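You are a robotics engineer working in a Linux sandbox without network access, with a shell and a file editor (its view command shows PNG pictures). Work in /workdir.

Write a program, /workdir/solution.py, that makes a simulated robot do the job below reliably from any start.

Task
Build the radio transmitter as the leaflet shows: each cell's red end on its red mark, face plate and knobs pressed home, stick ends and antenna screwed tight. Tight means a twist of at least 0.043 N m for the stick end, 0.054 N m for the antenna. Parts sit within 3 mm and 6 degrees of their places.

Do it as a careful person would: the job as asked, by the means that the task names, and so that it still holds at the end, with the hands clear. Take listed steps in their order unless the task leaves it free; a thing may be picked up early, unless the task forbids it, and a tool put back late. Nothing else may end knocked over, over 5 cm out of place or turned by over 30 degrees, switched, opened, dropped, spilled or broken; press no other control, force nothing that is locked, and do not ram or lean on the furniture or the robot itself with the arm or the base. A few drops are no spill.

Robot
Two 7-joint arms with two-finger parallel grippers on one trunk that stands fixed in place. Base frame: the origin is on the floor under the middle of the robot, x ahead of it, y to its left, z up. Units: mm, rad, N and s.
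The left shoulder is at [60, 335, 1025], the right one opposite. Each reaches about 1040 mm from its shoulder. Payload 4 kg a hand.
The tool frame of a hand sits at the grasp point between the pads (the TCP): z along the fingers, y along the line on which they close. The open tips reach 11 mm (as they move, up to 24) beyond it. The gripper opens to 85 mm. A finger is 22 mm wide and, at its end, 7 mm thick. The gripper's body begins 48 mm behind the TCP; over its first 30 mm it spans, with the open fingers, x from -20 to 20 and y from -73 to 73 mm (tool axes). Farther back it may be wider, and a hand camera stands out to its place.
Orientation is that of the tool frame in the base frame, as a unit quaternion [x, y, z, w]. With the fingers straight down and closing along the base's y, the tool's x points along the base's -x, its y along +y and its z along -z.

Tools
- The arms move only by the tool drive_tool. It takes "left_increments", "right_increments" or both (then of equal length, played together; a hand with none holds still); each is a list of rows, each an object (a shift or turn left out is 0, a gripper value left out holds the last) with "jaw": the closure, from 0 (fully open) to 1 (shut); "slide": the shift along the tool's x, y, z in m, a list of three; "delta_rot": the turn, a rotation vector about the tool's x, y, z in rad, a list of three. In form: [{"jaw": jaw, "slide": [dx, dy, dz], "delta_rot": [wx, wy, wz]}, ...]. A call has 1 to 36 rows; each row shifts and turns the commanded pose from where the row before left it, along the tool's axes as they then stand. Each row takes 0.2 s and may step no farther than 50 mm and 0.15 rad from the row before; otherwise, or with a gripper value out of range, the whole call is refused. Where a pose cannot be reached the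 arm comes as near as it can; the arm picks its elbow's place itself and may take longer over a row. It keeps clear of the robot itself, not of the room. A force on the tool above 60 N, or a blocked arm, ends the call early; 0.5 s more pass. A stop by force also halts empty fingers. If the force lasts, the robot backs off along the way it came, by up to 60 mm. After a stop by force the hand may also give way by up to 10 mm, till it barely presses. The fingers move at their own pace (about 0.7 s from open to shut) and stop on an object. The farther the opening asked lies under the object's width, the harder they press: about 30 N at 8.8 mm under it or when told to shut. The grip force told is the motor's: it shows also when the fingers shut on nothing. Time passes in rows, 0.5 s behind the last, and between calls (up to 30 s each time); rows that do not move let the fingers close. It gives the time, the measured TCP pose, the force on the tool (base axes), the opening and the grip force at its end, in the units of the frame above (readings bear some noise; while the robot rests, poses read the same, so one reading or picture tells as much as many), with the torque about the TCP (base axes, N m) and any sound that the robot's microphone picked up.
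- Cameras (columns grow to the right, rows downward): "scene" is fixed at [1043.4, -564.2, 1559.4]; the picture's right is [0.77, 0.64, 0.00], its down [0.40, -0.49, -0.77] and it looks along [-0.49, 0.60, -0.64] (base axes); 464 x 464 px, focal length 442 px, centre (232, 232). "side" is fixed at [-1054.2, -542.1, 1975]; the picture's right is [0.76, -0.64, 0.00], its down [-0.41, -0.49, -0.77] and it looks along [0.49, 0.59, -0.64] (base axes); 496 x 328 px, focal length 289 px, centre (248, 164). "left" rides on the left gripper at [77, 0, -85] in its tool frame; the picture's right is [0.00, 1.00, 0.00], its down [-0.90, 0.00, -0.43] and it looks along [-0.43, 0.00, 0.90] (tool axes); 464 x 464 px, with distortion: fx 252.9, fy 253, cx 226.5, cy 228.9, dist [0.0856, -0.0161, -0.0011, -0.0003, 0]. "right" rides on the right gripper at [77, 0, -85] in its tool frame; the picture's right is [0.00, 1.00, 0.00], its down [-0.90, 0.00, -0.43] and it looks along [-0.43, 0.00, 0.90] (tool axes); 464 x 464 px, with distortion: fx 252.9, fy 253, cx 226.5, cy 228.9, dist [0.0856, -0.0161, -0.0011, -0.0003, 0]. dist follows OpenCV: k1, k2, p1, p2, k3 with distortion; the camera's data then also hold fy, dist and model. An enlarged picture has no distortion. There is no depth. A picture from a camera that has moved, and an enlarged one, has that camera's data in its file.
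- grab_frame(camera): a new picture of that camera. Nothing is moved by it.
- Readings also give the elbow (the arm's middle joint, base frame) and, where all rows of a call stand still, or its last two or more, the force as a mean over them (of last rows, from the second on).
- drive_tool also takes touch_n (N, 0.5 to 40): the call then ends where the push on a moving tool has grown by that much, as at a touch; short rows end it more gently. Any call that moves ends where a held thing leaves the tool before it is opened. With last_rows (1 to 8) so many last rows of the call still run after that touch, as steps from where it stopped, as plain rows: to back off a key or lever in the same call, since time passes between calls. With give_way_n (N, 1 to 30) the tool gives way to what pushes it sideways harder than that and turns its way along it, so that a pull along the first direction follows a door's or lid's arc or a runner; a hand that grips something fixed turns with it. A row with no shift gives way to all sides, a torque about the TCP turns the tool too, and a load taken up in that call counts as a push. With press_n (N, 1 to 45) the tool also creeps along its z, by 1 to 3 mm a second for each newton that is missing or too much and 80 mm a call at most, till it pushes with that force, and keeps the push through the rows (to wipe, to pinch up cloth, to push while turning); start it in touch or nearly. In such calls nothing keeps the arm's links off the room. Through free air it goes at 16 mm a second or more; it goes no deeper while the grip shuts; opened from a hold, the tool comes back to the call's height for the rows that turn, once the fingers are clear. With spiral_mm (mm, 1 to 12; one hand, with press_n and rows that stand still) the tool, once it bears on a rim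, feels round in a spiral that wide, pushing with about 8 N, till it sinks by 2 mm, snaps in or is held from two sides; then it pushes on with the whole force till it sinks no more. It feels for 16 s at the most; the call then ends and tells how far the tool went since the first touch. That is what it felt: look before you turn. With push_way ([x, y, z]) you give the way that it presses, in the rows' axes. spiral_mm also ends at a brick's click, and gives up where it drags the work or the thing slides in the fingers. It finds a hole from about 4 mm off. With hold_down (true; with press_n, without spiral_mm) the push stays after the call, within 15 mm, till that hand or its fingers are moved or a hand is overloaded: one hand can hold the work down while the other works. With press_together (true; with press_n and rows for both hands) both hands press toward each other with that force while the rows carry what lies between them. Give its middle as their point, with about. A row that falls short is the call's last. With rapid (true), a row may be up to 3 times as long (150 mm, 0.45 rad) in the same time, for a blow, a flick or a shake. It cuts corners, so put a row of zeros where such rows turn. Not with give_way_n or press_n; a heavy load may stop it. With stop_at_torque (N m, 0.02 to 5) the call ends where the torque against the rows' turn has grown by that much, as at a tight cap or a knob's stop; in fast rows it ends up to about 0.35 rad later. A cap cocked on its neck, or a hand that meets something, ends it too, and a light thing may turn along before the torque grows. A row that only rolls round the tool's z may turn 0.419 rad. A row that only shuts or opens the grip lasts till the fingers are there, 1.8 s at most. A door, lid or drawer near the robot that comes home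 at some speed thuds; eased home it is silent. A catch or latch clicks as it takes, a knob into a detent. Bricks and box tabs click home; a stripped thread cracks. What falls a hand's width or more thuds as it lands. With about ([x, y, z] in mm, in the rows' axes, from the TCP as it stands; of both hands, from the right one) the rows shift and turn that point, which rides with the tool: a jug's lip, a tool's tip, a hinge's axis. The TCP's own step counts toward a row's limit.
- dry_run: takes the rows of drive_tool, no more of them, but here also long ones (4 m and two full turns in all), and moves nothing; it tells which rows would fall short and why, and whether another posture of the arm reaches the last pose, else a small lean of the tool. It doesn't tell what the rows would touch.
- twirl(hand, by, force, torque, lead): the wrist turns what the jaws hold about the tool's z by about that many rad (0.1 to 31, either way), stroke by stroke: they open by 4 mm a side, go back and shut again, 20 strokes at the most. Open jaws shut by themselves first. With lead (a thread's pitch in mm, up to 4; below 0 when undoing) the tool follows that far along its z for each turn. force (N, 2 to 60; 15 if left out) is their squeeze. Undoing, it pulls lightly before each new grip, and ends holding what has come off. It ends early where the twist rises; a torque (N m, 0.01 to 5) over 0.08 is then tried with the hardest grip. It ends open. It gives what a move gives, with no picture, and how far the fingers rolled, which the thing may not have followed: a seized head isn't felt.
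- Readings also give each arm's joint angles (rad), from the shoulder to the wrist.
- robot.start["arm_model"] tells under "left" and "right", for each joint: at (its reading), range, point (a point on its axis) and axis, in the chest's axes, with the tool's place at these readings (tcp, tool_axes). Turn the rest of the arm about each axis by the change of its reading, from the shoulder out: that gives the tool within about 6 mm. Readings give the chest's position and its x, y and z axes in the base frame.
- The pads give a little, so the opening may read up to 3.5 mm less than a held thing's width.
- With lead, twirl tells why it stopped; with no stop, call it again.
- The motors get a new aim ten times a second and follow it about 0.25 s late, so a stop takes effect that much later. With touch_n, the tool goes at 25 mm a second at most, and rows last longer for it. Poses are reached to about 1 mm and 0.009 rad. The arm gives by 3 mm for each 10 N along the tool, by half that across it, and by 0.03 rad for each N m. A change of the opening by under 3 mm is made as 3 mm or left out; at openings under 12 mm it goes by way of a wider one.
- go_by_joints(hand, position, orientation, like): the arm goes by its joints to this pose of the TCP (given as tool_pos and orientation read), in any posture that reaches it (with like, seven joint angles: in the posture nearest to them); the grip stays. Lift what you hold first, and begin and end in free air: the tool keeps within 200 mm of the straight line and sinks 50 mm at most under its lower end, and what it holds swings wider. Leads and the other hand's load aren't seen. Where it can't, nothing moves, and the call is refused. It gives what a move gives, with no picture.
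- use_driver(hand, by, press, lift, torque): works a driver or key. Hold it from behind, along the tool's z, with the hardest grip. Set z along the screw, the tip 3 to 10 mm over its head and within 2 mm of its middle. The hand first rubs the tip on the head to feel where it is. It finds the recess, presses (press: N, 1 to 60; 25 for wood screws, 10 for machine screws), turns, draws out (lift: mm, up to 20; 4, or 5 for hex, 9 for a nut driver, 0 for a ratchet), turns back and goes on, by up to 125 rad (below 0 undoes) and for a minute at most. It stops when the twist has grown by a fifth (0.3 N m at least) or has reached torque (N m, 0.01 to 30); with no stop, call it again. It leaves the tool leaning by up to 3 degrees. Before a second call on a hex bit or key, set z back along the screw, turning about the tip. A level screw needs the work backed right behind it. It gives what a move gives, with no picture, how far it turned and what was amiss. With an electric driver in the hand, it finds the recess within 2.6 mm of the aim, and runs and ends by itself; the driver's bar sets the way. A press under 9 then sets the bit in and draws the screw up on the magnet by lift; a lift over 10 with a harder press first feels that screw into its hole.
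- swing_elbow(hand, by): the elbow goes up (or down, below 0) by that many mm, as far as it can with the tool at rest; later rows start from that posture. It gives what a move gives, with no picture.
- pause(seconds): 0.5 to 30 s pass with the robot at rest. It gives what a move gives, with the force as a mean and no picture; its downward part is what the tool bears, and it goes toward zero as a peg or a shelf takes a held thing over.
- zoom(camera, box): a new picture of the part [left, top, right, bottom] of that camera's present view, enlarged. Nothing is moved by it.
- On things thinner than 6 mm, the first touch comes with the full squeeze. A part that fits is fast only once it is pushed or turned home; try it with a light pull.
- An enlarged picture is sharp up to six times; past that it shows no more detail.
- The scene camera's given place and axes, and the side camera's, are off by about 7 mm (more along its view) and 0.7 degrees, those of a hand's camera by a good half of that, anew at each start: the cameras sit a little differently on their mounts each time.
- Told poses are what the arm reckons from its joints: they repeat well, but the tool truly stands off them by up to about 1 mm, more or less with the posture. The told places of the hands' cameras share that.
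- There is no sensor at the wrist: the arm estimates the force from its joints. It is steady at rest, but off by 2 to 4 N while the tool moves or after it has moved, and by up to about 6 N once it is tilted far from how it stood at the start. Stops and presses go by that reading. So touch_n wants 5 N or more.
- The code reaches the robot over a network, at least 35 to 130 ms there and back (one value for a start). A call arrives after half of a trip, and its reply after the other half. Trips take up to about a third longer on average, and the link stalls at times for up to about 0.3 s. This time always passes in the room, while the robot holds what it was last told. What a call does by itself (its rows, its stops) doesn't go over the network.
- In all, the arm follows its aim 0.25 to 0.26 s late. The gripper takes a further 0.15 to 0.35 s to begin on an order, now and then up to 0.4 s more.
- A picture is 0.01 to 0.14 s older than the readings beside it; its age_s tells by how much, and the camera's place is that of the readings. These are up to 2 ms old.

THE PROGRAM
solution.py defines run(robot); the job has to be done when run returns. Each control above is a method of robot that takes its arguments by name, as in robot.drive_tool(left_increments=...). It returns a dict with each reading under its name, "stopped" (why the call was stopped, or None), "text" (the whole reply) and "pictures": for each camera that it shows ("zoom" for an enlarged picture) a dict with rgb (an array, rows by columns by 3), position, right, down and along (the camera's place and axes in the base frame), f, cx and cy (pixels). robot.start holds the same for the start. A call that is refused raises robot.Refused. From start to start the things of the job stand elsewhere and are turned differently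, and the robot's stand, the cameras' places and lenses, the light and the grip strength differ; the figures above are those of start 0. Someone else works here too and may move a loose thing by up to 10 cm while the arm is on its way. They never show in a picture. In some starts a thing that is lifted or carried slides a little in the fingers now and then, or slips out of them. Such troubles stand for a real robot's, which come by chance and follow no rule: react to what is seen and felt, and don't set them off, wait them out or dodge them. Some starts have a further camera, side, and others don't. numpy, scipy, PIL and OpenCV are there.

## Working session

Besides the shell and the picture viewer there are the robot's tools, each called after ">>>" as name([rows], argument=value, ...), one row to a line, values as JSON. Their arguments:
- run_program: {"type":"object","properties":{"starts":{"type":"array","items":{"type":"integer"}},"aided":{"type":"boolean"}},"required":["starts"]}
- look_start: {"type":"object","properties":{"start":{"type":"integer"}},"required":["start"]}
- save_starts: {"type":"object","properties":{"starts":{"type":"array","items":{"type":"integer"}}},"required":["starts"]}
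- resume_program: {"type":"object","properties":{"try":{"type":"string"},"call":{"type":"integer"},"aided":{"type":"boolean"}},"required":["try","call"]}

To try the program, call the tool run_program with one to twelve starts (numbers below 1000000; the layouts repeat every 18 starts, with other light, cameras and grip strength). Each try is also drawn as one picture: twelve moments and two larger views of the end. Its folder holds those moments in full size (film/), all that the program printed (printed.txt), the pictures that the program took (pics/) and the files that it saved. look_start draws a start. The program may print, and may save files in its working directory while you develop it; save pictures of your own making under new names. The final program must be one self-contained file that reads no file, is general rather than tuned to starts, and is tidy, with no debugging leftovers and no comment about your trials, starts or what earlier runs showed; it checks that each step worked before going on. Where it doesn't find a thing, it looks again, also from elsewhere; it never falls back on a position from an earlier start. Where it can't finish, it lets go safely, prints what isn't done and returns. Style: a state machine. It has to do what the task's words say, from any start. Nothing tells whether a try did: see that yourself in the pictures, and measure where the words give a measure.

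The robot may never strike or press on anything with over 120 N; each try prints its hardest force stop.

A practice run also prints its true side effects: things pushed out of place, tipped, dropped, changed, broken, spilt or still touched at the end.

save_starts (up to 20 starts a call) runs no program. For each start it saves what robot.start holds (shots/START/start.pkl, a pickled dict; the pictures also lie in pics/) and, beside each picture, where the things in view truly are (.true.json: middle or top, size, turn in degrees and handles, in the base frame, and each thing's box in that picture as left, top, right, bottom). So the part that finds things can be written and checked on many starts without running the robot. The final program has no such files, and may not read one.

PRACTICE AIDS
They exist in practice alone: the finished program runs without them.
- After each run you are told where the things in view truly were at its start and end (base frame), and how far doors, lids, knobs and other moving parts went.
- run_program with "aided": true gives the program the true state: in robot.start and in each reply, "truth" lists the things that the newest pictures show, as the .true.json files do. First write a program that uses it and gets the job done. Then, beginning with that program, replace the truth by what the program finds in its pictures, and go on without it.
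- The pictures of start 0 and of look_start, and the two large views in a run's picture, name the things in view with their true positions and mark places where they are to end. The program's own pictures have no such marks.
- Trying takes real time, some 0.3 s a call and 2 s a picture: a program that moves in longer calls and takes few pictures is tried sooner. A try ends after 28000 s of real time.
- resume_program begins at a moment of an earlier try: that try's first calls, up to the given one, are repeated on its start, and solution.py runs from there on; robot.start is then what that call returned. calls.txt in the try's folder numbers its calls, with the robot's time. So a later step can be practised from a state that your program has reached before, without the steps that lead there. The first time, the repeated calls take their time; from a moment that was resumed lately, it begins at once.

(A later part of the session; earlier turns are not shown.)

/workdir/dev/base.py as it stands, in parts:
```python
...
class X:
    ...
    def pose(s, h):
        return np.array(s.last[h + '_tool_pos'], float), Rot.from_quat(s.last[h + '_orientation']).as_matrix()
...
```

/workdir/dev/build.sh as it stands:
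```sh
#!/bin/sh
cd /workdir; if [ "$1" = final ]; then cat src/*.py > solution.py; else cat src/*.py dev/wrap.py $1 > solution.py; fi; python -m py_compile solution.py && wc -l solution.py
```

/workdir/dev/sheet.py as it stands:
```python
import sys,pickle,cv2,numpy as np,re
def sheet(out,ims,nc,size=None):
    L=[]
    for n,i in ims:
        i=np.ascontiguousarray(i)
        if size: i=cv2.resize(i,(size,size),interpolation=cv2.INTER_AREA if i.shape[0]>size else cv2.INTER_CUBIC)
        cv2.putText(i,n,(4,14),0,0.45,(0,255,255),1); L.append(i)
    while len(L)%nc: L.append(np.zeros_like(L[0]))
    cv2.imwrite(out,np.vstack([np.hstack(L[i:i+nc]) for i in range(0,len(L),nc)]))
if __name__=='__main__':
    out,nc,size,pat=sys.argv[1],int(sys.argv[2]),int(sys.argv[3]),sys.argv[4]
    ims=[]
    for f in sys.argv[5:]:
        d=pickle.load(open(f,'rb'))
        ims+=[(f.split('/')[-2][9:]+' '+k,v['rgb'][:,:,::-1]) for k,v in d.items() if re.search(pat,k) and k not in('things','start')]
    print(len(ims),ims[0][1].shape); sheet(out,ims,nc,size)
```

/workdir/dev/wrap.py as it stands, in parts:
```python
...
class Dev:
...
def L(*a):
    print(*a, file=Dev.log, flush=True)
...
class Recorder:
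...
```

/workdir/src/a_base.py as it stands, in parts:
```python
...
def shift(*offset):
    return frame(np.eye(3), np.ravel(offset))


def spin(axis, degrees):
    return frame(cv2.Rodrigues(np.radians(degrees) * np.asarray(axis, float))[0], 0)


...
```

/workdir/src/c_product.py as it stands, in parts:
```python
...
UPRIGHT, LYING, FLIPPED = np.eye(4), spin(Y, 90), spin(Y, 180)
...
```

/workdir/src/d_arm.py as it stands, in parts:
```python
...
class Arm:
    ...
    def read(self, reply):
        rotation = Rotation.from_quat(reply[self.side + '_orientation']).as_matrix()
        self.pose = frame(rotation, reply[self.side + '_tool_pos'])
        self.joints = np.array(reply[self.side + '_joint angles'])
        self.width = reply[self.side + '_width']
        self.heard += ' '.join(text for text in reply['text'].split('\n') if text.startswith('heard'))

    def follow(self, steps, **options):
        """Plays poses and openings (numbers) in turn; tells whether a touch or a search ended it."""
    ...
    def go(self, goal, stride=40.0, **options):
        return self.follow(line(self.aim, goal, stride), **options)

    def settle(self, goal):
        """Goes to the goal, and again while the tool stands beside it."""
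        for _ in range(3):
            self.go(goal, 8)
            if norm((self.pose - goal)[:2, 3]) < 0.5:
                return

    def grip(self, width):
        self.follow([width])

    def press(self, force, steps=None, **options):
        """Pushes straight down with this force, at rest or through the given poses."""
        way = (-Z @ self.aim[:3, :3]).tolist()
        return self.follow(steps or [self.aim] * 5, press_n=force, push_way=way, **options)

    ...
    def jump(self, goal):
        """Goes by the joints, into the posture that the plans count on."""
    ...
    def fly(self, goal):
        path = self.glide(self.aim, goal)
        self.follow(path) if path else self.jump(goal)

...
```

```bash
cd /workdir && cp -r src src_v1 && grep -v "^    \." runs/020_start0/log.txt | cut -c1-190 | head -120; tail -1 runs/020_start0/log.txt
```

```text
CALIBRATE #0 t0 
   mount left 4 [ 2.3 -1.6  1.1] [0.1 0.7 0.3] case [684.6  -4.5 751.2] y0.0 t0.0 bal [ 98.7 104.2 102.3]
   mount right 4 [ 1.3 -2.8  6.7] [ 0.1  0.  -0. ] case [684.7  -4.7 752.6] y0.1 t0.0 bal [ 96.3 100.5  94.5]
   red [-1, -1]
CHOOSE #33 t75 
SURVEY #33 t75 radio module
   fit find_plate face plate sup 0.94 d[-0.9 -0.4  1. ] r[-0.1 -0.1 -0. ] TRUE d[-0.3  0.4  1.4] y-90 t0
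   ways menu knob 1 1.15 [564.5  22.4 759.9] y-3.2 t0.0 TRUE d[-0.5  0.4 -0.1] y162 t0
   ways trim knob 1 1.15 [533.7 237.4 760.4] y3.0 t0.0 TRUE d[-0.3  0.4  0.4] y114 t0
   ways trim knob 1 1.12 [596.6 191.5 760.4] y2.0 t0.0 TRUE d[-0.4  0.5  0.4] y18 t0
   ways stick gimbal 1 1.04 [ 527.7 -150.1  777.9] y55.4 t0.1 TRUE d[-0.3  0.9 -0.1] y56 t0
   ways stick gimbal 1 0.61 [487.5 302.2 761.8] y132.8 t70.3 TRUE d[-40.5 453.2 -16.2] y56 t0
   ways antenna 1 0.70 [476.  316.4 746.9] y179.8 t90.0 ; 0.65 [476.  318.3 746.9] y2.5 t90.0 TRUE d[-304.   593.4  -49.1] y-90 t0
   ways cell 1 1.11 [ 569.1 -204.4  760.8] y-91.1 t90.0 TRUE d[-0.9 -0.4 -0.2] y0 t10
   ways display module 1 0.85 [ 689.  -192.3  764.9] y47.2 t0.1 TRUE d[ 0.  -0.3 -0.1] y-43 t0
   ways stick end 1 0.63 [ 602.5 -202.4  759.5] y0.9 t87.0 ; 0.61 [ 602.4 -202.3  759.5] y-2.2 t87.0 TRUE d[ -6.5 -75.4   0.5] y28 t86
   ways stick end 1 1.06 [ 608.6 -126.4  759.4] y-15.6 t87.0 TRUE d[-0.4  0.6  0.4] y28 t86
   ways stick gimbal 1 1.07 [ 764.7 -219.2  777.9] y86.0 t0.0 TRUE d[-0.3  0.8 -0.1] y-94 t0
   ways antenna 1 0.64 [ 582.7 -256.2  762.9] y91.7 t90.0 ; 0.54 [ 581.6 -258.5  758.9] y-92.8 t90.0 TRUE d[-197.3   20.8  -33.1] y-90 t0
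   ways antenna 1 1.14 [ 779.6 -276.3  795.9] y-12.7 t0.0 TRUE d[-0.4  0.7 -0.1] y-90 t0
   ways antenna 1 0.62 [ 756.7 -373.3  746.9] y29.8 t90.0 ; 0.59 [ 757.  -373.2  746.9] y-147.0 t90.0 TRUE d[-23.3 -96.3 -49.1] y-90 t0
   ways cell 1 0.97 [ 568.5 -204.7  757.1] y37.8 t81.6 TRUE d[-1.5 -0.7 -3.9] y0 t10
   ways cell 1 0.86 [ 569.6 -266.5  758.9] y-118.7 t86.7 TRUE d[-0.4 -0.5 -2.1] y-180 t10
   ways radio module 1 1.15 [ 704.9 -269.8  762.4] y84.1 t0.0 TRUE d[-0.1  0.2  0.4] y-6 t0
   ways stick end 1 1.15 [ 659.7 -276.7  759.4] y16.5 t87.0 TRUE d[-0.3  0.3  0.4] y163 t86
   ways antenna 1 1.14 [ 780.3 -276.5  795.9] y11.8 t0.1 TRUE d[ 0.3  0.5 -0.1] y-90 t0
   ways antenna 1 0.66 [ 578.3 -345.5  746.9] y-81.6 t90.0 ; 0.65 [ 572.5 -346.2  746.9] y95.4 t90.0 TRUE d[-201.7  -68.5  -49.1] y-90 t0
   ways display module 1 1.08 [ 689.5 -191.3  764.9] y47.4 t0.2 TRUE d[ 0.5  0.7 -0.1] y-43 t0
   ways antenna 1 0.99 [596.9 -50.6 762.9] y2.4 t90.0 TRUE d[-183.1  226.4  -33.1] y-90 t0
   ways antenna 1 0.39 [624.1 -82.3 793.7] y-123.4 t70.4 ; 0.30 [623.9 -81.8 791.7] y34.5 t100.7 TRUE d[-155.9  194.7   -2.3] y-90 t0
   ways antenna 1 0.54 [739.7 -60.2 762.9] y93.1 t90.0 ; 0.52 [738.3 -60.3 762.9] y-90.9 t90.0 TRUE d[-40.3 216.8 -33.1] y-90 t0
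   ways antenna 1 1.15 [ 780.4 -276.5  795.9] y4.1 t0.1 TRUE d[ 0.4  0.5 -0.1] y-90 t0
CHOOSE #70 t102 radio module
INSPECT #70 t102 radio module
   ways radio module 2 1.15 [ 704.9 -270.   762.5] y84.1 t0.0 TRUE d[-0.1  0.   0.5] y-6 t0
PLAN #74 t108 radio module
   move radio module right w22 gap5.0 c2.5 seat=True lean 26>26 take[ 705.8 -261.1  787.5] put[705.1  -4.6 791.4]
PICK #74 t108 radio module
   fit pick radio module sup 1.00 d[-0.3  0.5  0.2] r[ 0. -0.  0.] TRUE d[-0.4  0.5  0.7] y-6 t0
CARRY #80 t120 radio module
   fit attempt radio module sup 0.98 d[-0.9  0.  -0.3] r[-0.1  1.2 -0. ] TRUE d[-1.1 -0.5 -0.3] y90 t0
   fit locate_case case sup 0.76 d[-0.3 -0.7  0.6] r[ 0. -0.  0.] 
INSERT #83 t126 radio module
CHECK #87 t133 radio module
   fit seated radio module sup 1.00 d[0.5 0.6 0.1] r[ 1. -0.  0.] TRUE d[0.3 1.3 1. ] y90 t0
CHOOSE #89 t136 radio module
INSPECT #89 t136 stick gimbal
   ways stick gimbal 2 1.13 [ 764.9 -219.6  777.9] y86.1 t0.1 TRUE d[-0.1  0.4 -0.1] y-94 t0
PLAN #93 t141 stick gimbal
   move stick gimbal right w42 gap5.0 c2.3 seat=True lean 26>26 take[ 756.8 -219.1  788.8] put[714.5  33.6 793.4]
PICK #93 t141 stick gimbal
   fit pick stick gimbal sup 1.00 d[ 0.1 -0.4 -0. ] r[ 0.1 -0.1  0. ] TRUE d[-0.  -0.  -0.1] y-94 t0
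CARRY #99 t152 stick gimbal
   fit attempt stick gimbal sup 0.89 d[ 0.  -0.4  0.3] r[ 0.6  0.2 -0.1] TRUE d[ 0.  -0.2 -0.1] y0 t0
   fit locate_case case sup 0.79 d[0.9 0.2 0.1] r[ 0.   0.  -0.3] 
INSERT #102 t158 stick gimbal
CHECK #108 t166 stick gimbal
   fit seated stick gimbal sup 0.99 d[-0.4  0.3 -0.1] r[ 0.5  0.6 -0.1] TRUE d[0.2 0.2 0.5] y0 t0
CHOOSE #110 t169 stick gimbal
INSPECT #110 t169 stick gimbal
   ways stick gimbal 2 1.14 [ 528.1 -150.8  777.9] y55.7 t0.1 TRUE d[ 0.1  0.2 -0.1] y56 t0
PLAN #114 t175 stick gimbal
   move stick gimbal right w42 gap5.0 c2.7 seat=True lean 13>13 take[ 531.5 -153.2  790.2] put[715.4 -56.4 794.8]
PICK #114 t175 stick gimbal
   fit pick stick gimbal sup 0.99 d[ 0.4 -0.1  0.2] r[ 0.1  0.1 -0. ] TRUE d[0.4 0.1 0.1] y56 t0
CARRY #120 t188 stick gimbal
   fit attempt stick gimbal sup 0.86 d[0.  0.1 0.3] r[0.3 0.1 0. ] TRUE d[ 0.4 -0.1  0.1] y0 t0
   fit locate_case case sup 0.87 d[ 0.2 -0.  -0.1] r[-0. -0. -0.] 
INSERT #123 t192 stick gimbal
CHECK #127 t199 stick gimbal
   fit seated stick gimbal sup 0.99 d[0.1 0.3 0.3] r[ 0.4  0.7 -0. ] TRUE d[0.5 0.2 0.7] y0 t0
CHOOSE #129 t201 stick gimbal
INSPECT #129 t201 cell
   ways cell 2 1.09 [ 569.8 -204.   760.8] y-89.8 t90.0 TRUE d[-0.2  0.  -0.2] y0 t10
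PLAN #133 t207 cell
   move cell right w18 gap5.0 c3.7 seat=True lean 0>0 take[ 570.5 -204.   782.5] put[664.6  34.9 793.2]
PICK #133 t207 cell
   fit pick cell sup 0.95 d[-0.7  0.1 -0. ] r[-0.  -0.1 -0.1] TRUE d[-0.9  0.2 -0.2] y0 t10
CARRY #139 t219 cell
   fit attempt cell sup 0.65 d[-0.1 -0.8  1.3] r[-0.2  0.   0.4] TRUE d[-0.5  0.8  1.4] y-90 t10
   fit attempt cell sup 0.42 d[-0.1  0.   0.4] r[-14.  -0.   0.] TRUE d[-0.4  6.9 -2. ] y-90 t10
   fit attempt cell sup 0.53 d[-0.1 -0.8  0.5] r[-4.8 -0.   0.1] TRUE d[-0.4  5.7 -0.3] y-90 t10
   fit attempt cell sup 0.52 d[-0.1 -1.6 -0.6] r[5.9 0.  0.2] TRUE d[-0.4  5.2  0.6] y-90 t10
   fit attempt cell sup 0.43 d[ 0.1 -2.2 -0.6] r[-1.2 -0.1  0.2] TRUE d[-0.3  4.4 -5.7] y-90 t10
   fit attempt cell sup 0.42 d[-0.1  0.8  2.1] r[-1.3  0.   0.1] TRUE d[-0.4  7.4 -3. ] y-90 t10
   fit attempt cell sup 0.50 d[-0.1 -0.4  2.2] r[7.8 0.  0.1] TRUE d[-0.4  6.4 -1.3] y-90 t10
   fit attempt cell sup 0.52 d[-0.1  0.3  0.6] r[-8.9 -0.   0.2] TRUE d[-0.4  2.1 -0.9] y-90 t10
   fit attempt cell sup 0.65 d[-0.1 -0.8  1.3] r[-0.2  0.   0.4] TRUE d[-0.5  0.8  1.4] y-90 t10
   fit attempt cell sup 0.62 d[-0.1 -1.6  0.7] r[10.1  0.1  0.4] TRUE d[-0.5  0.2  2.7] y-90 t10
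   fit attempt cell sup 0.43 d[0.  2.2 0.9] r[-3.2 -0.   0.2] TRUE d[-0.3  3.9 -4.6] y-90 t10
   fit attempt cell sup 0.51 d[-0.   1.3  1.6] r[4.9 0.  0.3] TRUE d[-0.3  2.8 -2.3] y-90 t10
   fit attempt cell sup 0.55 d[-0.1 -0.6  2.8] r[7.4 0.  0.1] TRUE d[-0.4  1.1 -0.7] y-90 t10
   fit attempt cell sup 0.37 d[-0.1  0.4  0.3] r[-1.  -0.1  0.4] TRUE d[-0.5 -2.9  0.3] y-90 t10
   fit attempt cell sup 0.38 d[-0.3 -0.2  1.2] r[ 6.  -0.   0.7] TRUE d[-0.7 -3.7  2.5] y-90 t10
   fit attempt cell sup 0.57 d[-0.1  3.1  0.7] r[6.3 0.  0.1] TRUE d[-0.4 -0.2  2. ] y-90 t10
   fit attempt cell sup 0.29 d[-0.5 -2.1 -1.2] r[ 7.4 -0.1  0.3] TRUE d[-0.9 -5.9 -4.7] y-90 t10
   fit attempt cell sup 0.27 d[ 0.1 -1.7  0.4] r[ 5.  -0.   0.5] TRUE d[-0.2 -5.2 -3.6] y-90 t10
   fit attempt cell sup 0.29 d[-0.1  0.4  2. ] r[ 4.  -0.  -0.3] TRUE d[-0.3 -2.9 -2.1] y-90 t10
   fit locate_case case sup 0.74 d[-0.4  1.6  0. ] r[ 0.  -0.   0.7] 
INSERT #142 t224 cell
CHECK #146 t229 cell
   fit seated cell sup 0.61 d[0.1 0.1 1.1] r[ 0.5 -0.  -0.6] TRUE d[-1.1  0.9  1.7] y-90 t11
CHOOSE #148 t232 cell
INSPECT #148 t232 cell
   ways cell 2 1.15 [ 570.2 -265.3  760.9] y87.6 t90.0 TRUE d[ 0.2  0.7 -0.1] y-180 t10
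PLAN #152 t238 cell
   move cell right w18 gap5.0 c2.8 seat=True lean 0>0 take[ 569.5 -265.3  782.6] put[664.3 -43.9 793.2]
PICK #152 t238 cell
   fit pick cell sup 0.86 d[-0.5 -0.7  0. ] r[-0.  -0.  -0.3] TRUE d[-0.3 -0.  -0.1] y-180 t10
CARRY #158 t248 cell
   fit attempt cell sup 0.72 d[-0.1  1.4  0.8] r[ 0.6 -0.   0.4] TRUE d[-0.2  0.7  1.7] y-90 t8
   fit locate_case case sup 0.94 d[ 0.4 -1.4  0.4] r[ 0.   0.  -0.7] 
INSERT #161 t253 cell
CHECK #166 t259 cell
   fit seated cell sup 0.93 d[-0.2 -0.4  1.8] r[ 1.1 -0.  -0.4] TRUE d[0.2 1.5 2.9] y-91 t11
CHOOSE #168 t262 cell
INSPECT #168 t262 display module
   ways display module 2 1.05 [ 688.5 -191.7  765. ] y47.4 t0.0 TRUE d[-0.5  0.3 -0. ] y-43 t0
PLAN #172 t267 display module
   move display module right w53 gap5.0 c0.4 seat=True lean 13>13 take[ 686.5 -194.   787.4] put[617.3   0.3 792.3]
END t1264 calls 552 real 3370 cpu 38
```

View /workdir/runs/020_start0/film.png

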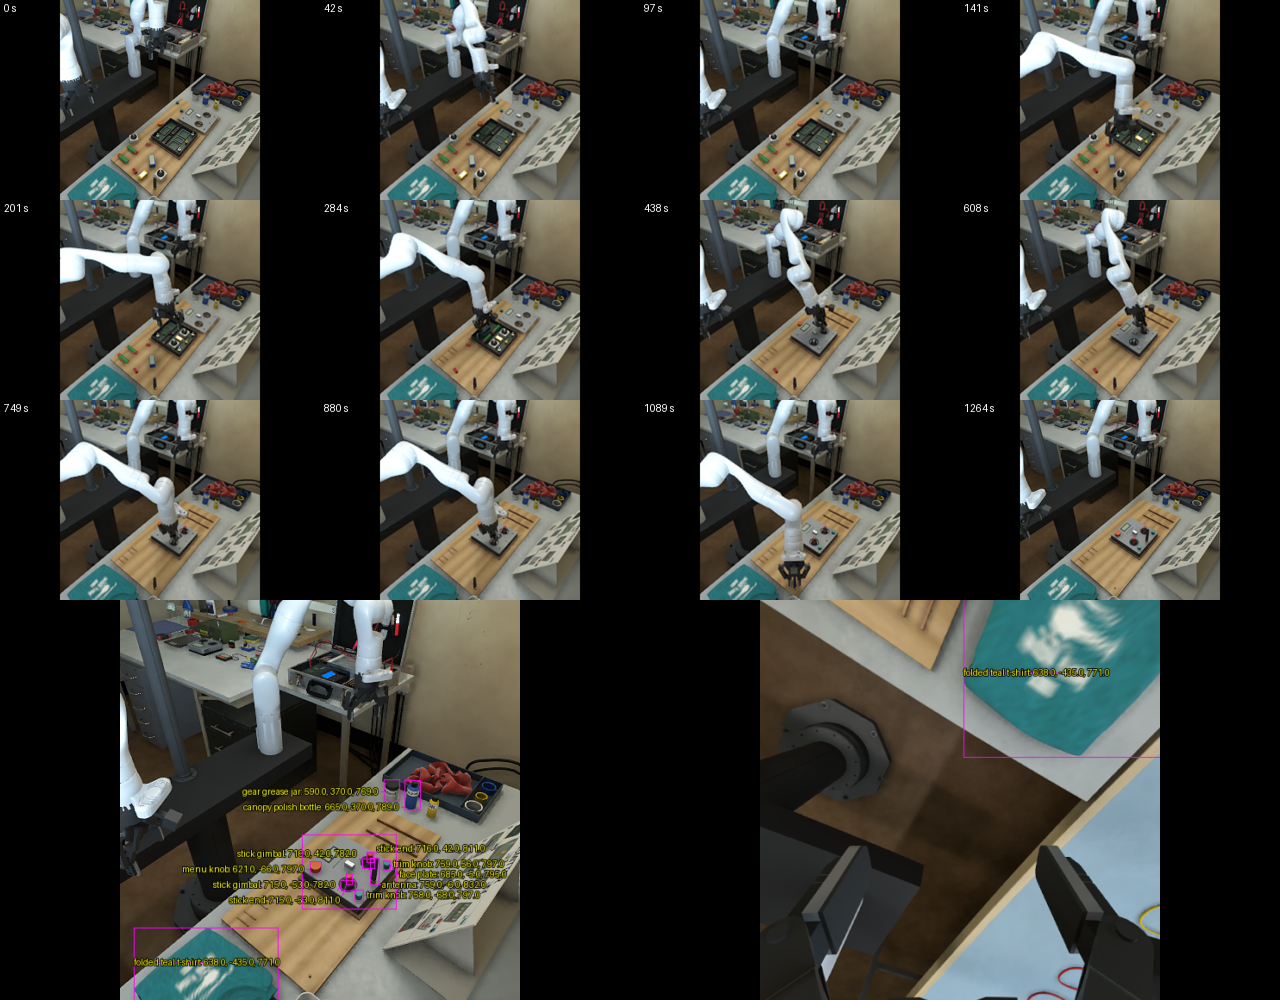

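```bash
cd /workdir && grep -v "^    \." runs/020_start0/log.txt | cut -c1-170 | tail -n +121 | awk '/fit attempt/{n++; if(n>2) next} !/fit attempt/{n=0} {print}' | grep -v "^CHOOSE\|^PLAN\|^INSPECT"
```

```text
PICK #172 t267 display module
   fit pick display module sup 0.82 d[ 0.3 -0.7  0.2] r[-0.   0.   0.1] TRUE d[-0.1 -0.4  0.2] y-43 t0
CARRY #178 t277 display module
   fit attempt display module sup 0.98 d[0.9 0.1 0.3] r[-0.  -0.8  0.3] TRUE d[-0.9 -0.6  0.2] y-90 t1
   fit locate_case case sup 0.81 d[-0.7 -0.  -0.1] r[-0.  -0.   0.4] 
INSERT #181 t281 display module
CHECK #185 t287 display module
   fit seated display module sup 0.98 d[ 0.6 -0.6  0.3] r[ 0.2  0.1 -0. ] TRUE d[0.1 0.2 1.1] y-90 t0
REVIEW #187 t290 display module
   fit locate_case case sup 0.96 d[-0.   0.2  0. ] r[0. 0. 0.] 
   fit seated radio module sup 0.76 d[ 0.1 -0.4  0.5] r[ 0.1 -0.3  0.1] TRUE d[-0.9  0.9  1.9] y90 t0
   fit seated stick gimbal sup 0.98 d[ 0.   0.  -0.1] r[ 0.4  0.4 -0.2] TRUE d[-0.4  0.4  0.8] y0 t0
   fit seated stick gimbal sup 0.98 d[ 0.1 -0.3 -0.3] r[ 0.3  0.3 -0.1] TRUE d[0.1 1.1 0.4] y0 t0
   fit seated cell sup 0.51 d[-0.6  1.   0.7] r[ 0.1  0.  -0.2] TRUE d[-1.   0.8  1.6] y-90 t11
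   fit seated cell sup 0.44 d[ 0.2 -0.4  0.6] r[0.3 0.1 1.3] TRUE d[-0.2  1.4  1.5] y-91 t11
   fit seated display module sup 0.64 d[ 0.2 -0.3  1.7] r[ 0.4  0.2 -0.1] TRUE d[-0.2  0.6  2.5] y-90 t0
   ways cell 2 0.80 [664.4  35.9 771.9] y0.8 t90.1 TRUE d[ 0.4 -0.1  0.9] y-90 t11
   ways cell 2 0.74 [664.5  35.8 771.9] y1.0 t90.1 TRUE d[ 0.5 -0.2  0.9] y-90 t11
   ways cell 2 0.88 [663.8 -45.5 771.9] y83.7 t90.0 TRUE d[-0.2  0.5  0.9] y-91 t11
   ways cell 2 0.87 [663.7 -45.5 771.8] y179.7 t90.0 TRUE d[-0.3  0.5  0.8] y-91 t11
   ways face plate 1 0.98 [709.9 200.6 775.9] y0.2 t0.3 TRUE d[-0.1  0.6  1.9] y-90 t0
   move face plate left w14 gap5.0 c0.4 seat=True lean 13>13 take[709.8 200.7 798.8] put[684.4  -4.9 818.2]
PICK #199 t306 face plate
   fit locate_case case sup 0.93 d[-0.1  0.2 -1.3] r[-0.1 -0.1 -0.1] 
   fit pick face plate sup 1.00 d[-0.5  0.2 -0.6] r[ 0.  -0.5 -0.1] TRUE d[-0.7  0.9  1.1] y-90 t0
CARRY #208 t323 face plate
   fit attempt face plate sup 0.94 d[-0.2  0.  -0. ] r[ 0.4 -0.   0.2] TRUE d[-1.5  1.2  0.5] y-90 t0
INSERT #211 t327 face plate
CHECK #217 t338 face plate
   fit seated face plate sup 1.00 d[0.9 0.5 1.2] r[-0.3  0.2 -0.2] TRUE d[-0.5  0.9  0.3] y-90 t0
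   ways stick end 2 1.11 [ 610.3 -129.4  759.4] y-13.5 t87.0 TRUE d[-0.7  1.6  0.4] y-54 t87
   move stick end right w15 gap5.0 c3.8 seat=True lean 48>39 take[ 597.  -137.3  777.6] put[711.8  25.3 826.4]
PICK #223 t347 stick end
   fit pick stick end sup 1.00 d[ 0.9 -1.4 -0. ] r[-0.  0.  0.] TRUE d[0.2 0.2 0.4] y-54 t87
CARRY #232 t366 stick end
   fit attempt stick end sup 0.76 d[0.6 0.3 0.1] r[-0.9 -0.3 -0. ] TRUE d[-0.2  1.9  1. ] y-127 t2
   fit locate_case face plate sup 0.68 d[1.1 3.2 0.4] r[ 0.  -0.  -0.4] TRUE d[-0.3  3.7 -0.6] y-90 t0
INSERT #235 t373 stick end
SCREW #240 t397 stick end
   fit locate_case face plate sup 0.90 d[-2.6 -4.1  0.3] r[-0.  -0.   0.2] TRUE d[-0.9  0.5 -0.3] y-90 t0
TEST #294 t609 stick end
   fit flute_pattern stick end sup 1.00 d[ 0.5  0.6 -0.6] r[ 0.6 -0.2  0.1] TRUE d[-0.2  1.2 -0.9] y-128 t0
   pattern corr 1.00 peak 19
   fit locate_case face plate sup 0.98 d[0.6 0.3 0.2] r[-0.  -0.  -0.4] TRUE d[-1.3 -0.  -0.1] y-90 t0
   fit flute_pattern stick end sup 1.00 d[ 0.   0.5 -0.6] r[ 0.5 -0.1  0.1] TRUE d[-0.8  1.3 -0.6] y-129 t0
   pattern corr 0.81 peak 19
CHECK #304 t634 stick end
   fit seated stick end sup 0.97 d[0.1 0.8 0.1] r[ 0.6  0.1 -0.4] TRUE d[-0.7  1.6  0.1] y-129 t0
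   ways stick end 2 1.15 [ 661.3 -272.9  759.5] y59.5 t87.0 ; 1.04 [ 661.2 -272.9  759.5] y11.8 t87.1 TRUE d[0.3 0.1 0.5] y80 t87
   ways stick end 3 1.15 [ 661.5 -272.8  759.5] y61.4 t87.0 TRUE d[0.5 0.2 0.5] y80 t87
   move stick end right w25 gap5.0 c7.8 seat=False lean 3>3 take[ 660.4 -272.5  779.8] put[ 560.3 -130.9  779.8]
PICK #313 t650 stick end
   fit pick stick end sup 1.00 d[-0.1 -0.4  0.1] r[ 0.   0.  -0.2] TRUE d[ 0.4 -0.1  0.5] y80 t87
CARRY #319 t667 stick end
   fit attempt stick end sup 0.93 d[-0.6 -0.4 -1.3] r[-0.   0.1  0.1] TRUE d[-1.  -0.5 -1. ] y36 t87
SET_DOWN #322 t671 stick end
   ways stick end 2 1.14 [ 562.2 -131.9  759.4] y16.9 t87.0 ; 1.00 [ 562.1 -131.7  759.4] y-136.9 t87.1 TRUE d[0.2 0.1 0.4] y35 t87
   ways stick end 3 1.14 [ 562.3 -131.9  759.4] y18.5 t87.0 TRUE d[0.3 0.1 0.4] y35 t87
   move stick end right w15 gap5.0 c3.2 seat=True lean 48>39 take[ 570.1 -145.2  777.6] put[710.7 -69.4 827.3]
PICK #332 t686 stick end
   fit pick stick end sup 1.00 d[-0.   0.1  0. ] r[-0. -0.  0.] TRUE d[0.3 0.3 0.4] y35 t87
CARRY #338 t697 stick end
   fit attempt stick end sup 0.67 d[-0.6 -0.6  0.4] r[ 1.1  0.1 -0. ] TRUE d[-1.3  1.1  1.5] y-138 t1
   fit attempt stick end sup 0.60 d[-0.5 -1.7 -3.3] r[-3.8  0.9  0. ] TRUE d[-0.7  3.4  0.8] y-138 t1
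   fit locate_case face plate sup 0.80 d[0.3 1.8 1.2] r[0.1 0.1 0.2] TRUE d[-1.   1.7  1.1] y-90 t0
INSERT #341 t706 stick end
SCREW #346 t713 stick end
   fit locate_case face plate sup 0.98 d[ 0.4 -2.2 -0. ] r[ 0.   0.  -0.1] TRUE d[-0.5 -0.4  1.1] y-90 t0
TEST #399 t915 stick end
   fit flute_pattern stick end sup 1.00 d[-0.6 -0.6  0.2] r[-0.5 -0.3  0.1] TRUE d[-0.1 -0.3  1.3] y-137 t0
   pattern corr 0.50 peak 19
   fit locate_case face plate sup 0.97 d[0.3 0.  0.1] r[-0.   0.   0.1] TRUE d[-0.2  0.6  1.1] y-90 t0
   fit flute_pattern stick end sup 1.00 d[-0.5 -0.6  0.1] r[-0.4 -0.2  0.1] TRUE d[ 0.3 -0.1  1.2] y-138 t0
   pattern corr 0.86 peak 19
CHECK #409 t940 stick end
   fit seated stick end sup 0.97 d[-0.2 -0.3  0.6] r[-0.4 -0.1 -0. ] TRUE d[0.6 0.1 1.6] y-138 t0
   ways menu knob 2 1.15 [564.7  22.3 759.9] y-3.4 t0.0 TRUE d[-0.3  0.3 -0.1] y162 t0
   move menu knob right w26 gap5.0 c0.6 seat=True lean 0>0 take[564.7  22.3 780.2] put[620.6 -67.4 818.8]
PICK #415 t947 menu knob
   fit pick menu knob sup 1.00 d[1.  0.4 0. ] r[0.  0.  2.1] TRUE d[ 0.7  0.7 -0. ] y162 t0
CARRY #421 t958 menu knob
   fit attempt menu knob sup 0.88 d[0.  0.1 0.1] r[ 0.4 -0.   0. ] TRUE d[ 0.2 -0.5 -0.1] y44 t0
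   fit locate_case face plate sup 0.99 d[-0.1  0.3  0.1] r[ 0.  0. -0.] TRUE d[-0.4 -0.1  1.3] y-90 t0
INSERT #424 t964 menu knob
CHECK #432 t975 menu knob
   fit seated menu knob sup 1.00 d[ 0.8  0.7 -1.2] r[-0.1  0.2  0.1] TRUE d[0.3 0.8 0.5] y44 t0
   ways trim knob 2 1.14 [596.9 191.4 760.4] y10.4 t0.0 TRUE d[-0.1  0.4  0.4] y18 t0
   move trim knob left w16 gap5.0 c0.7 seat=True lean 13>13 take[594.9 188.  780.2] put[753.9  57.1 819.2]
PICK #438 t984 trim knob
   fit pick trim knob sup 0.96 d[-0.6  0.5  0. ] r[-0.  -0.   0.8] TRUE d[-0.7  0.9  0.4] y18 t0
CARRY #445 t999 trim knob
   fit attempt trim knob sup 0.84 d[-1.2 -0.  -0.6] r[0.1 0.5 0. ] TRUE d[-0.6  1.4 -0.6] y-48 t1
   fit locate_case face plate sup 0.88 d[ 1.   1.2 -0.1] r[-0.  0.  0.] TRUE d[-0.3  1.1  1.1] y-90 t0
INSERT #448 t1003 trim knob
PRESS #454 t1013 trim knob
CHECK #459 t1021 trim knob
   fit seated trim knob sup 0.99 d[-1.  -0.7 -1. ] r[ 0.  -0.1 -0.2] TRUE d[-1.1  0.3  1.3] y-52 t0
   ways trim knob 2 1.15 [533.7 237.6 760.4] y-5.3 t0.0 TRUE d[-0.3  0.6  0.4] y114 t0
   move trim knob left w16 gap5.0 c1.5 seat=True lean 26>26 take[535.2 246.5 781.6] put[750.  -63.1 820.3]
PICK #465 t1030 trim knob
   fit pick trim knob sup 1.00 d[ 0.8  0.3 -0. ] r[-0.   0.  -0.7] TRUE d[0.5 0.9 0.4] y114 t0
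CARRY #471 t1042 trim knob
   fit attempt trim knob sup 0.84 d[ 1.  -0.5 -0.8] r[0.5 1.4 0. ] TRUE d[-1.3  1.1 -1.2] y-166 t1
   fit locate_case face plate sup 0.75 d[-0.7  0.4 -0.1] r[ 0.  -0.   0.2] TRUE d[-1.   1.4  1. ] y-90 t0
INSERT #474 t1047 trim knob
CHECK #480 t1058 trim knob
   fit seated trim knob sup 1.00 d[ 0.6  1.3 -1. ] r[-0.4 -0.1  0.3] TRUE d[-0.4  1.6  1. ] y-167 t0
   ways antenna 2 1.15 [ 780.5 -276.6  795.9] y4.7 t0.1 TRUE d[ 0.5  0.4 -0.1] y-90 t0
   move antenna right w14 gap5.0 c0.6 seat=True lean 26>26 take[ 775.4 -270.8  798. ] put[754.6 -10.  835.5]
PICK #487 t1071 antenna
   fit pick antenna sup 1.00 d[-1.   0.1  0. ] r[ 0.  -0.  -0.3] TRUE d[-0.5  0.6 -0.1] y-90 t0
CARRY #495 t1092 antenna
   fit attempt antenna sup 0.65 d[-0.5 -0.1 -0.7] r[ 1.1 -0.7  0. ] TRUE d[-0.2  0.1 -0.9] y14 t0
   fit attempt antenna sup 0.26 d[ 2.4  3.5 -1.2] r[ 6.6 -4.7  0. ] TRUE d[ 1.1  1.3 -3.8] y14 t0
   fit locate_case face plate sup 0.74 d[ 0.8 -0.8  0. ] r[0.  0.  0.2] TRUE d[-0.2 -0.4  1. ] y-90 t0
INSERT #498 t1098 antenna
SCREW #502 t1106 antenna
   fit locate_case face plate sup 0.99 d[ 0.3 -1.2  0.3] r[ 0.   0.  -0.1] TRUE d[ 0.1 -0.6  1.3] y-90 t0
TEST #537 t1225 antenna
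   fit flute_pattern antenna sup 1.00 d[-0.3  0.6 -0.9] r[ 0.6  1.1 -0. ] TRUE d[0.6 0.2 1. ] y14 t0
   pattern corr 0.11 peak 34
   fit locate_case face plate sup 0.99 d[-0.9  0.3  0.2] r[ 0.   0.  -0.1] TRUE d[ 0.2 -0.3  1.5] y-90 t0
   fit flute_pattern antenna sup 1.00 d[-0.3  0.  -0.7] r[ 0.4  0.7 -0. ] TRUE d[-0.3  0.7  1.3] y14 t0
   pattern corr 0.99 peak 34
CHECK #547 t1256 antenna
   fit seated antenna sup 1.00 d[-0.1 -0.  -0.1] r[-0.   0.  -0.1] TRUE d[0.2 0.6 1.8] y14 t0
REVIEW #549 t1259 antenna
   fit locate_case face plate sup 1.00 d[ 0.2  0.3 -0.3] r[ 0.   0.  -0.6] TRUE d[0.4 0.2 1.2] y-91 t0
   fit seated face plate sup 0.99 d[ 0.  -0.  -0.2] r[ 0.1  0.2 -0. ] TRUE d[0.4 0.2 1.1] y-91 t0
   fit seated stick end sup 0.95 d[0.2 0.1 0.3] r[-0.5  0.7  0. ] TRUE d[ 0.2 -0.1  1.6] y-129 t0
   fit seated stick end sup 0.77 d[-0.1  0.1  0.1] r[0.6 0.2 0. ] TRUE d[0.  1.  1.1] y-138 t0
   fit seated menu knob sup 0.94 d[-0.   0.3 -1.1] r[-0.1 -0.3  0.1] TRUE d[-0.2  0.1  0.5] y44 t0
   fit seated trim knob sup 1.00 d[-0.5  0.  -0.4] r[-0.1 -0.  -0. ] TRUE d[-0.5  0.6  1.9] y-52 t0
   fit seated trim knob sup 1.00 d[-0.3  0.4 -0.6] r[-0.2 -0.   0. ] TRUE d[-0.6  0.8  1.4] y-168 t0
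   fit seated antenna sup 1.00 d[-0.2  0.2 -0.3] r[ 0.2  0.4 -0. ] TRUE d[0.2 0.6 1.4] y14 t0
FINISH #551 t1261 antenna
RECOVER #551 t1261 antenna
END t1264 calls 552 real 3370 cpu 38
```

```bash
cd /workdir && awk '/^INSERT/{p=1} /^CHECK|^SCREW/{p=0} p' runs/020_start0/log.txt | cut -c1-170; grep -c JUMP runs/020_start0/log.txt; grep -c zoom runs/020_start0/calls.txt
```

```text
INSERT #83 t126 radio module
    .r n2 [705.5  -5.6 805.9] e[-0.1 -0.2  0.2] a0.1 F[-0.1  1.6  0. ] w22.1  
    .r n9 [705.5  -5.  792.7] e[-0.1  0.4  0.2] a0.2 F[-1.   1.8 -1.1] w22.1 touch=6 
    .r n1 [705.5  -5.  792.7] e[-0.   0.2  0.1] a0.1 F[-1.   1.7 -1.1] w26.0  
    .r n2 [704.9  -4.8 820.6] e[-0.6  0.3 -0. ] a0.2 F[ 0.7  1.7 -0.7] w26.0  
INSERT #102 t158 stick gimbal
    .r n6 [716.8  34.1 807.3] e[ 1.2 -0.2 -0.3] a0.3 F[ 0.3 -0.7 -0.3] w42.1  
    .r n1 [716.6  34.2 807.2] e[ 1.  -0.1 -0.4] a0.3 F[ 0.2 -0.6 -0.2] w42.1  
    .r n1 [715.   34.3 807.4] e[-0.6 -0.  -0.2] a0.4 F[-0.4 -0.1 -0.1] w42.1  
    .r n10 [715.6  34.8 793.6] e[0.  0.5 1. ] a0.3 F[-0.1  1.1  2.1] w42.1 touch=6 
    .r n1 [715.2  34.9 792.5] e[-0.4  0.4 -0.5] a0.3 F[-0.3  0.1  0.8] w46.0  
    .r n4 [715.2  35.5 847.3] e[-0.2  0.8 -0.8] a0.3 F[0.2 0.7 0.2] w46.0  
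INSERT #123 t192 stick gimbal
    .r n5 [715.2 -56.  809.1] e[-0.3  0.2 -0. ] a0.1 F[-1.   0.8  0.2] w42.1  
    .r n10 [715.4 -55.9 795.2] e[-0.1  0.3  1.1] a0.3 F[-0.5  0.4  2.4] w42.1 touch=6 
    .r n1 [715.2 -55.7 793.9] e[-0.3  0.4 -0.6] a0.2 F[-0.7 -0.7  0.7] w46.0  
    .r n4 [715.9 -55.9 847.4] e[0.5 0.  0.2] a0.1 F[0.1 0.3 1.3] w46.0  
INSERT #142 t224 cell
    .r n2 [663.6  36.4 806.2] e[-0.2 -0.  -0.6] a0.2 F[0.7 0.5 0.3] w17.7  
    .r n7 [663.9  36.5 797.4] e[ 0.1  0.1 -0. ] a0.2 F[-0.6  0.5 -0.1] w17.7 touch=6 
    .r n1 [663.8  36.5 797.6] e[-0.   0.   0.2] a0.5 F[-0.4  1.4  1.3] w21.6  
    .r n2 [663.1  36.8 826.7] e[-0.7  0.3  0.2] a0.3 F[-0.6  2.2  0.5] w21.6  
INSERT #161 t253 cell
    .r n2 [665.  -46.6 808. ] e[ 0.5 -0.7  0.3] a0.2 F[-1.1  0.2 -0.1] w17.7  
    .r n1 [664.3 -46.1 808. ] e[-0.2 -0.2  0.3] a0.2 F[-1.2  0.3 -0.1] w17.7  
    .r n7 [664.  -46.3 797.1] e[-0.5 -0.4 -0.4] a0.2 F[ 0.1  0.5 -0.3] w17.7 touch=6 
    .r n1 [664.  -46.3 797.1] e[-0.3 -0.2 -0.2] a0.1 F[0.1 0.4 0.1] w21.6  
    .r n2 [664.4 -46.4 826.6] e[ 0.2 -0.2  0.4] a0.1 F[0.4 1.  0.1] w21.6  
INSERT #181 t281 display module
    .r n2 [616.1  -0.4 805.3] e[ 0.1 -0.1 -0.5] a0.2 F[-0.7  0.4  0.1] w54.1  
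    .r n10 [616.2  -0.2 791.4] e[0.2 0.1 0.6] a0.2 F[-0.8  1.1  1.3] w54.1 touch=6 
    .r n1 [616.2  -0.2 791.4] e[0.1 0.1 0.3] a0.1 F[-0.8  1.   0.5] w58.0  
    .r n2 [616.2  -0.2 819.6] e[0.1 0.  0.4] a0.1 F[-1.1  0.8 -0.1] w58.0  
INSERT #211 t327 face plate
    .l n2 [684.5  -4.7 834.8] e[ 0.1 -0.3 -0.5] a0.2 F[-2.6 -1.4 -1.1] w14.0  
    .l n14 [684.9  -4.7 818.5] e[ 0.5 -0.3  3.2] a0.1 F[-3.  -2.3  1. ] w14.0 touch=6 stopped in row 14 (left hand): the force on the tool changed by as muc
    .l n5 [685.2  -5.  818.3] e[ 0.3 -0.3 -0.2] a0.0 F[-7.5  0.7 14.7] w14.0 press=16 
    .l n5 [685.1  -5.1 817.4] e[-0.1 -0.1 -0.9] a0.3 F[-8.9  2.  18.7] w14.0 press=22 heard: snap
    .l n1 [685.1  -5.1 817.5] e[ 0.  -0.   0.1] a0.0 F[-2.2 -1.1  0.2] w18.4  
    .l n3 [684.4  -4.6 834.5] e[ -0.7   0.5 -15.9] a0.0 F[-1.3 -1.  -0.7] w18.4  
INSERT #235 t373 stick end
    .r n3 [713.1  28.5 840.9] e[ 0.4  0.1 -0.6] a0.2 F[-0.8 -0.2  0.3] w14.7  
    .r n8 [712.7  28.7 838.2] e[0.  0.3 7.7] a0.3 F[ 0.3 -0.8  0.1] w14.7 touch=6 stopped in row 8 (right hand): the force on the tool changed by as muc
    .r n5 [709.4  25.4 831.2] e[-3.3 -3.3 -7. ] a1.4 F[4.3 1.  7.3] w14.7 press=12 spira=4 the right tool went since the first touch: [-3.2, -2.4, -1.7]
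    .r n1 [709.3  25.4 831.1] e[-0.1 -0.  -0.1] a0.1 F[ 0.1  1.2 -0.3] w19.1  
    .r n3 [704.9  25.8 859.7] e[-4.5  0.4 -8.2] a0.8 F[ 0.6 -0.6 -1.2] w19.1  
INSERT #341 t706 stick end
    .r n3 [712.5 -66.4 842.3] e[ 0.6 -0.4 -0.5] a0.4 F[-0.1  0.  -0.9] w14.7  
    .r n1 [711.8 -65.9 842.1] e[-0.1  0.1 -0.7] a0.4 F[-0.4  1.1 -0.8] w14.7  
    .r n8 [711.9 -66.5 832.8] e[-0.  -0.5  1. ] a0.4 F[-0.9 -1.7  2.5] w14.7 touch=6 
    .r n1 [712.  -65.5 831.2] e[ 0.1  0.7 -1. ] a0.5 F[ 0.  -0.8  1.1] w19.1  
    .r n3 [711.8 -65.8 869.7] e[-0.1  0.1 -0.3] a0.3 F[-1.1  0.6 -1.1] w19.1  
INSERT #424 t964 menu knob
    .r n2 [619.6 -67.4 833. ] e[-0.6  0.   0.1] a0.4 F[ 0.4  1.5 -1. ] w27.1  
    .r n1 [619.4 -67.  832.7] e[-0.8  0.4 -0.2] a0.4 F[-0.2  1.   0.1] w27.1  
    .r n1 [620.1 -67.4 833.2] e[-0.1  0.   0.3] a0.3 F[-0.6  1.  -0.2] w27.1  
    .r n11 [619.8 -67.4 824.3] e[-0.4  0.   6.4] a0.4 F[-1.3 -0.1 -0.7] w27.1 touch=6 stopped in row 10 (right hand): the force on the tool changed by as mu
    .r n5 [620.1 -67.1 817.3] e[ 0.3  0.3 -7. ] a0.2 F[-6.3 -3.2 16. ] w27.1 press=16 
    .r n5 [620.5 -67.  815.8] e[ 0.4  0.1 -1.5] a0.4 F[-7.5 -3.7 21. ] w27.1 press=22 heard: snap
    .r n1 [620.4 -67.1 815.7] e[-0.1 -0.1 -0.1] a0.0 F[-1.3 -0.7  0.3] w30.8  
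    .r n2 [620.2 -67.5 828.7] e[ -0.3  -0.5 -15.1] a0.5 F[ 0.1 -0.3 -0.9] w30.8  
INSERT #448 t1003 trim knob
    .l n2 [755.9  58.6 832.7] e[-0.4  0.2 -0.5] a0.4 F[-2.4 -1.5 -0.8] w16.3  
    .l n10 [756.1  57.4 824.2] e[-0.2 -1.   6. ] a0.2 F[-4.2 -1.8  0.3] w16.3 touch=6 stopped in row 10 (left hand): the force on the tool changed by as muc
    .l n5 [758.4  57.2 822. ] e[ 2.3 -0.2 -2.2] a0.8 F[-5.2 -0.8 13. ] w16.3 press=16 
    .l n5 [757.9  57.4 819.8] e[-0.5  0.2 -2.2] a0.2 F[-11.1   0.7  21.7] w16.3 press=22 
    .l n1 [757.8  57.4 819.8] e[-0.1  0.   0. ] a0.1 F[-1.8 -0.8 -0.8] w20.5  
    .l n2 [756.5  57.8 829.1] e[ -1.4   0.4 -20.2] a0.8 F[-1.3 -1.9 -1.9] w20.5  
PRESS #454 t1013 trim knob
    .l n4 [760.8  58.3 837.1] e[ -0.9   0.6 -12.4] a0.5 F[-2.5 -0.6 -0.4] w10.3  
    .l n1 [760.8  58.3 837. ] e[-0.5  0.4 -7.6] a0.2 F[-2.7 -0.4 -0.3] w0.0  
    .l n7 [761.4  57.9 832.1] e[-0.3  0.2  3.6] a0.3 F[-2.5 -1.4  1. ] w0.0 touch=6 stopped in row 7 (left hand): the force on the tool changed by as much
    .l n5 [761.2  57.8 830.5] e[-0.2 -0.1 -1.6] a0.4 F[-10.8   1.2  23.6] w0.0 press=26 heard: snap
    .l n3 [762.   58.6 838.5] e[  0.3   0.9 -20. ] a0.5 F[-1.5 -1.  -0.9] w0.0  
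INSERT #474 t1047 trim knob
    .l n2 [748.8 -62.3 834.7] e[ 0.2 -0.1  1.2] a0.2 F[-4.   0.  -0.6] w16.1  
    .l n11 [748.6 -62.3 819.4] e[-0.  -0.1  0.9] a0.3 F[-2.6 -3.4  1.3] w16.1 touch=6 
    .l n5 [749.4 -62.8 817.1] e[ 0.8 -0.5 -1.8] a0.8 F[-8.8 -0.3 14.2] w16.1 press=16 
    .l n5 [749.4 -62.9 815.7] e[ 0.  -0.1 -1.4] a0.3 F[-11.8   3.5  21.2] w16.1 press=22 heard: snap
    .l n1 [749.3 -62.8 815.7] e[-0.1  0.1  0. ] a0.1 F[-2.9 -2.   0.1] w20.0  
    .l n2 [749.3 -61.9 825.5] e[ -0.1   1.  -19.5] a1.1 F[-4.9 -1.7 -0.5] w20.0  
INSERT #498 t1098 antenna
    .r n9 [755.9 -10.8 850.3] e[-0.1 -0.3 -0.5] a0.4 F[-0.6 -0.1 -1.5] w13.6  
    .r n9 [755.6 -11.1 837. ] e[-0.4 -0.6 -0.8] a0.4 F[-0.5  0.  -1.3] w13.6 touch=6 
    .r n1 [755.9 -10.9 838.4] e[ 0.1 -0.2  0.9] a0.2 F[ 0.2  1.3 -0.6] w18.4  
    .r n6 [756.5 -10.6 920.2] e[0.7 0.2 0.3] a0.1 F[-0.4 -0.4 -1.7] w18.4  
4
132
```

```bash
cd /workdir && cat > dev/x_press.py <<'EOF'
def run(robot):
    Dev.log=open('log.txt','w'); robot=Recorder(robot)
    A=Arm(robot,'right'); A.jump(A.rest)
    P=shift(560,-70,800)@spin(Z,180)@FLIPPED
    P=shift(660,-135,810)@spin(Y,-20)@spin(Z,180)@FLIPPED
    A.fly(shift(0,0,80)@P); A.grip(0)
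    for mode in ('none','twice','joints','elbow','pause','touchrow'):
        L('==',mode)
        A.settle(P); A.go(P); A.go(P); A.go(shift(0,0,-45)@P,3,touch_n=6)
        if mode=='twice': A.press(16)
        A.press(22)
        try:
            if mode=='joints': A.jump(A.pose)
            if mode=='elbow': A.read(robot.swing_elbow(hand='right',by=1))
            if mode=='pause': A.read(robot.pause(seconds=0.5))
            if mode=='touchrow': A.follow([A.aim],touch_n=5)
        except Exception as e: L('EXC',e)
        L(Dev.time,A.pose[:3,3],Dev.last['right_ft_force'])
        A.follow([shift(0,0,1)@A.aim])
        A.go(shift(0,0,30)@A.aim); A.aim=A.pose
EOF
dev/build.sh dev/x_press.py; python dev/replay.py 020_start0 'locate_case|attempt' 232 342 >/dev/null; awk '/^SCREW/{n++} n==2{print; if(++k>14) exit}' runs/020_start0/log.txt | cut -c1-150
```

```text
1870 solution.py
SCREW #346 t713 stick end
    .r n30 [712.9 -53.9 870.3] e[0.1 0.3 0.3] a0.3 F[-1.3 -0.8  1.1] w23.2  
   fit locate_case face plate sup 0.98 d[ 0.4 -2.2 -0. ] r[ 0.   0.  -0.1] TRUE d[-0.5 -0.4  1.1] y-90 t0
    .r n10 [713.4 -55.8 842.4] e[0.2 0.6 0.7] a0.3 F[-0.7  0.   0.8] w23.2 touch=7 
    .r n2 [713.4 -56.3 841.7] e[0.2 0.1 0. ] a0.3 F[-1.2  0.7  0.5] w14.7  
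    .r n14 [710.6 -49.5 841. ] e[-0.5  1.  -0.7] a0.4 F[-2.4  2.5  5. ] w14.7 press=4 
    .r n15 [712.7 -57.2 837.7] e[-0.5 -0.8 -4. ] a0.4 F[-0.3  1.2  0.6] w23.2  
    .r n2 [713.2 -56.8 839.4] e[ 0.  -0.4 -2. ] a0.2 F[-1.2 -0.2 -0.5] w14.7  
    .r n14 [710.5 -50.  838.7] e[-0.6  0.5 -2.7] a0.4 F[-2.6  1.5  3. ] w14.7 press=4 
    .r n15 [712.8 -58.2 837.7] e[-0.4 -1.8 -3.7] a0.6 F[-0.7  0.2  1. ] w23.2  
    .r n2 [713.1 -56.4 839.3] e[-0.1 -0.  -1.9] a0.4 F[-0.4  0.   1.4] w14.7  
    .r n14 [710.9 -50.1 838.8] e[-0.2  0.4 -2.4] a0.2 F[-2.1  1.4  4.4] w14.5 press=4 
    .r n15 [712.5 -57.2 838. ] e[-0.7 -0.8 -3.2] a0.4 F[ 1.1 -0.8 -0.2] w23.2  
    .r n16 [710.2 -51.2 838.9] e[-0.9 -0.7 -2.1] a0.2 F[0.  3.9 0.7] w14.7  
    .r n15 [712.3 -57.2 838.7] e[-0.9 -0.8 -2.3] a0.3 F[-1.3  1.2 -0.3] w23.2  
```

>>> run_program(starts=[0], aided=true)

```text
start 0: the program ran to its end; ended at 81 s after 57 calls; force stops 0; side effects: none; picture: runs/021_start0/film.png
truly, at the start (base frame, mm): stick gimbal middle [528.0, -151.0, 778.0], turned 56.0 degrees; stick gimbal middle [765.0, -220.0, 778.0], turned -94.0 degrees; radio module middle [705.0, -270.0, 762.0], turned -6.0 degrees; display module middle [689.0, -192.0, 765.0], turned -43.0 degrees; round cell middle [570.0, -204.0, 761.0], turned 0.0 degrees; round cell middle [570.0, -266.0, 761.0], turned -180.0 degrees; stick end middle [609.0, -127.0, 759.0], turned 28.0 degrees; stick end middle [660.0, -277.0, 759.0], turned 163.0 degrees; trim knob middle [534.0, 237.0, 760.0], turned 114.0 degrees; trim knob middle [597.0, 191.0, 760.0], turned 18.0 degrees; face plate middle [710.0, 200.0, 774.0], turned -90.0 degrees; menu knob middle [565.0, 22.0, 760.0], turned 162.0 degrees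; antenna middle [780.0, -277.0, 796.0], turned -90.0 degrees; folded teal t-shirt middle [638.0, -435.0, 771.0], turned -89.0 degrees; folded teal t-shirt middle [647.0, -442.0, 750.0], turned -91.0 degrees; gear grease jar middle [590.0, 370.0, 769.0], turned -90.0 degrees
truly, at the end (base frame, mm): stick gimbal middle [528.0, -151.0, 778.0], turned 56.0 degrees; stick gimbal middle [765.0, -220.0, 778.0], turned -94.0 degrees; radio module middle [705.0, -270.0, 762.0], turned -6.0 degrees; display module middle [689.0, -192.0, 765.0], turned -43.0 degrees; round cell middle [570.0, -204.0, 761.0], turned 0.0 degrees; round cell middle [570.0, -266.0, 761.0], turned -180.0 degrees; stick end middle [611.0, -131.0, 759.0], turned -54.0 degrees; stick end middle [661.0, -274.0, 759.0], turned 86.0 degrees; trim knob middle [534.0, 237.0, 760.0], turned 114.0 degrees; trim knob middle [597.0, 191.0, 760.0], turned 18.0 degrees; face plate middle [710.0, 200.0, 774.0], turned -90.0 degrees; menu knob middle [565.0, 22.0, 760.0], turned 162.0 degrees; antenna middle [780.0, -277.0, 796.0], turned -90.0 degrees; transmitter case middle [685.0, -5.0, 775.0], turned -90.0 degrees; transmitter building board middle [665.0, -5.0, 752.0], turned -90.0 degrees; folded teal t-shirt middle [638.0, -435.0, 771.0], turned -89.0 degrees
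```

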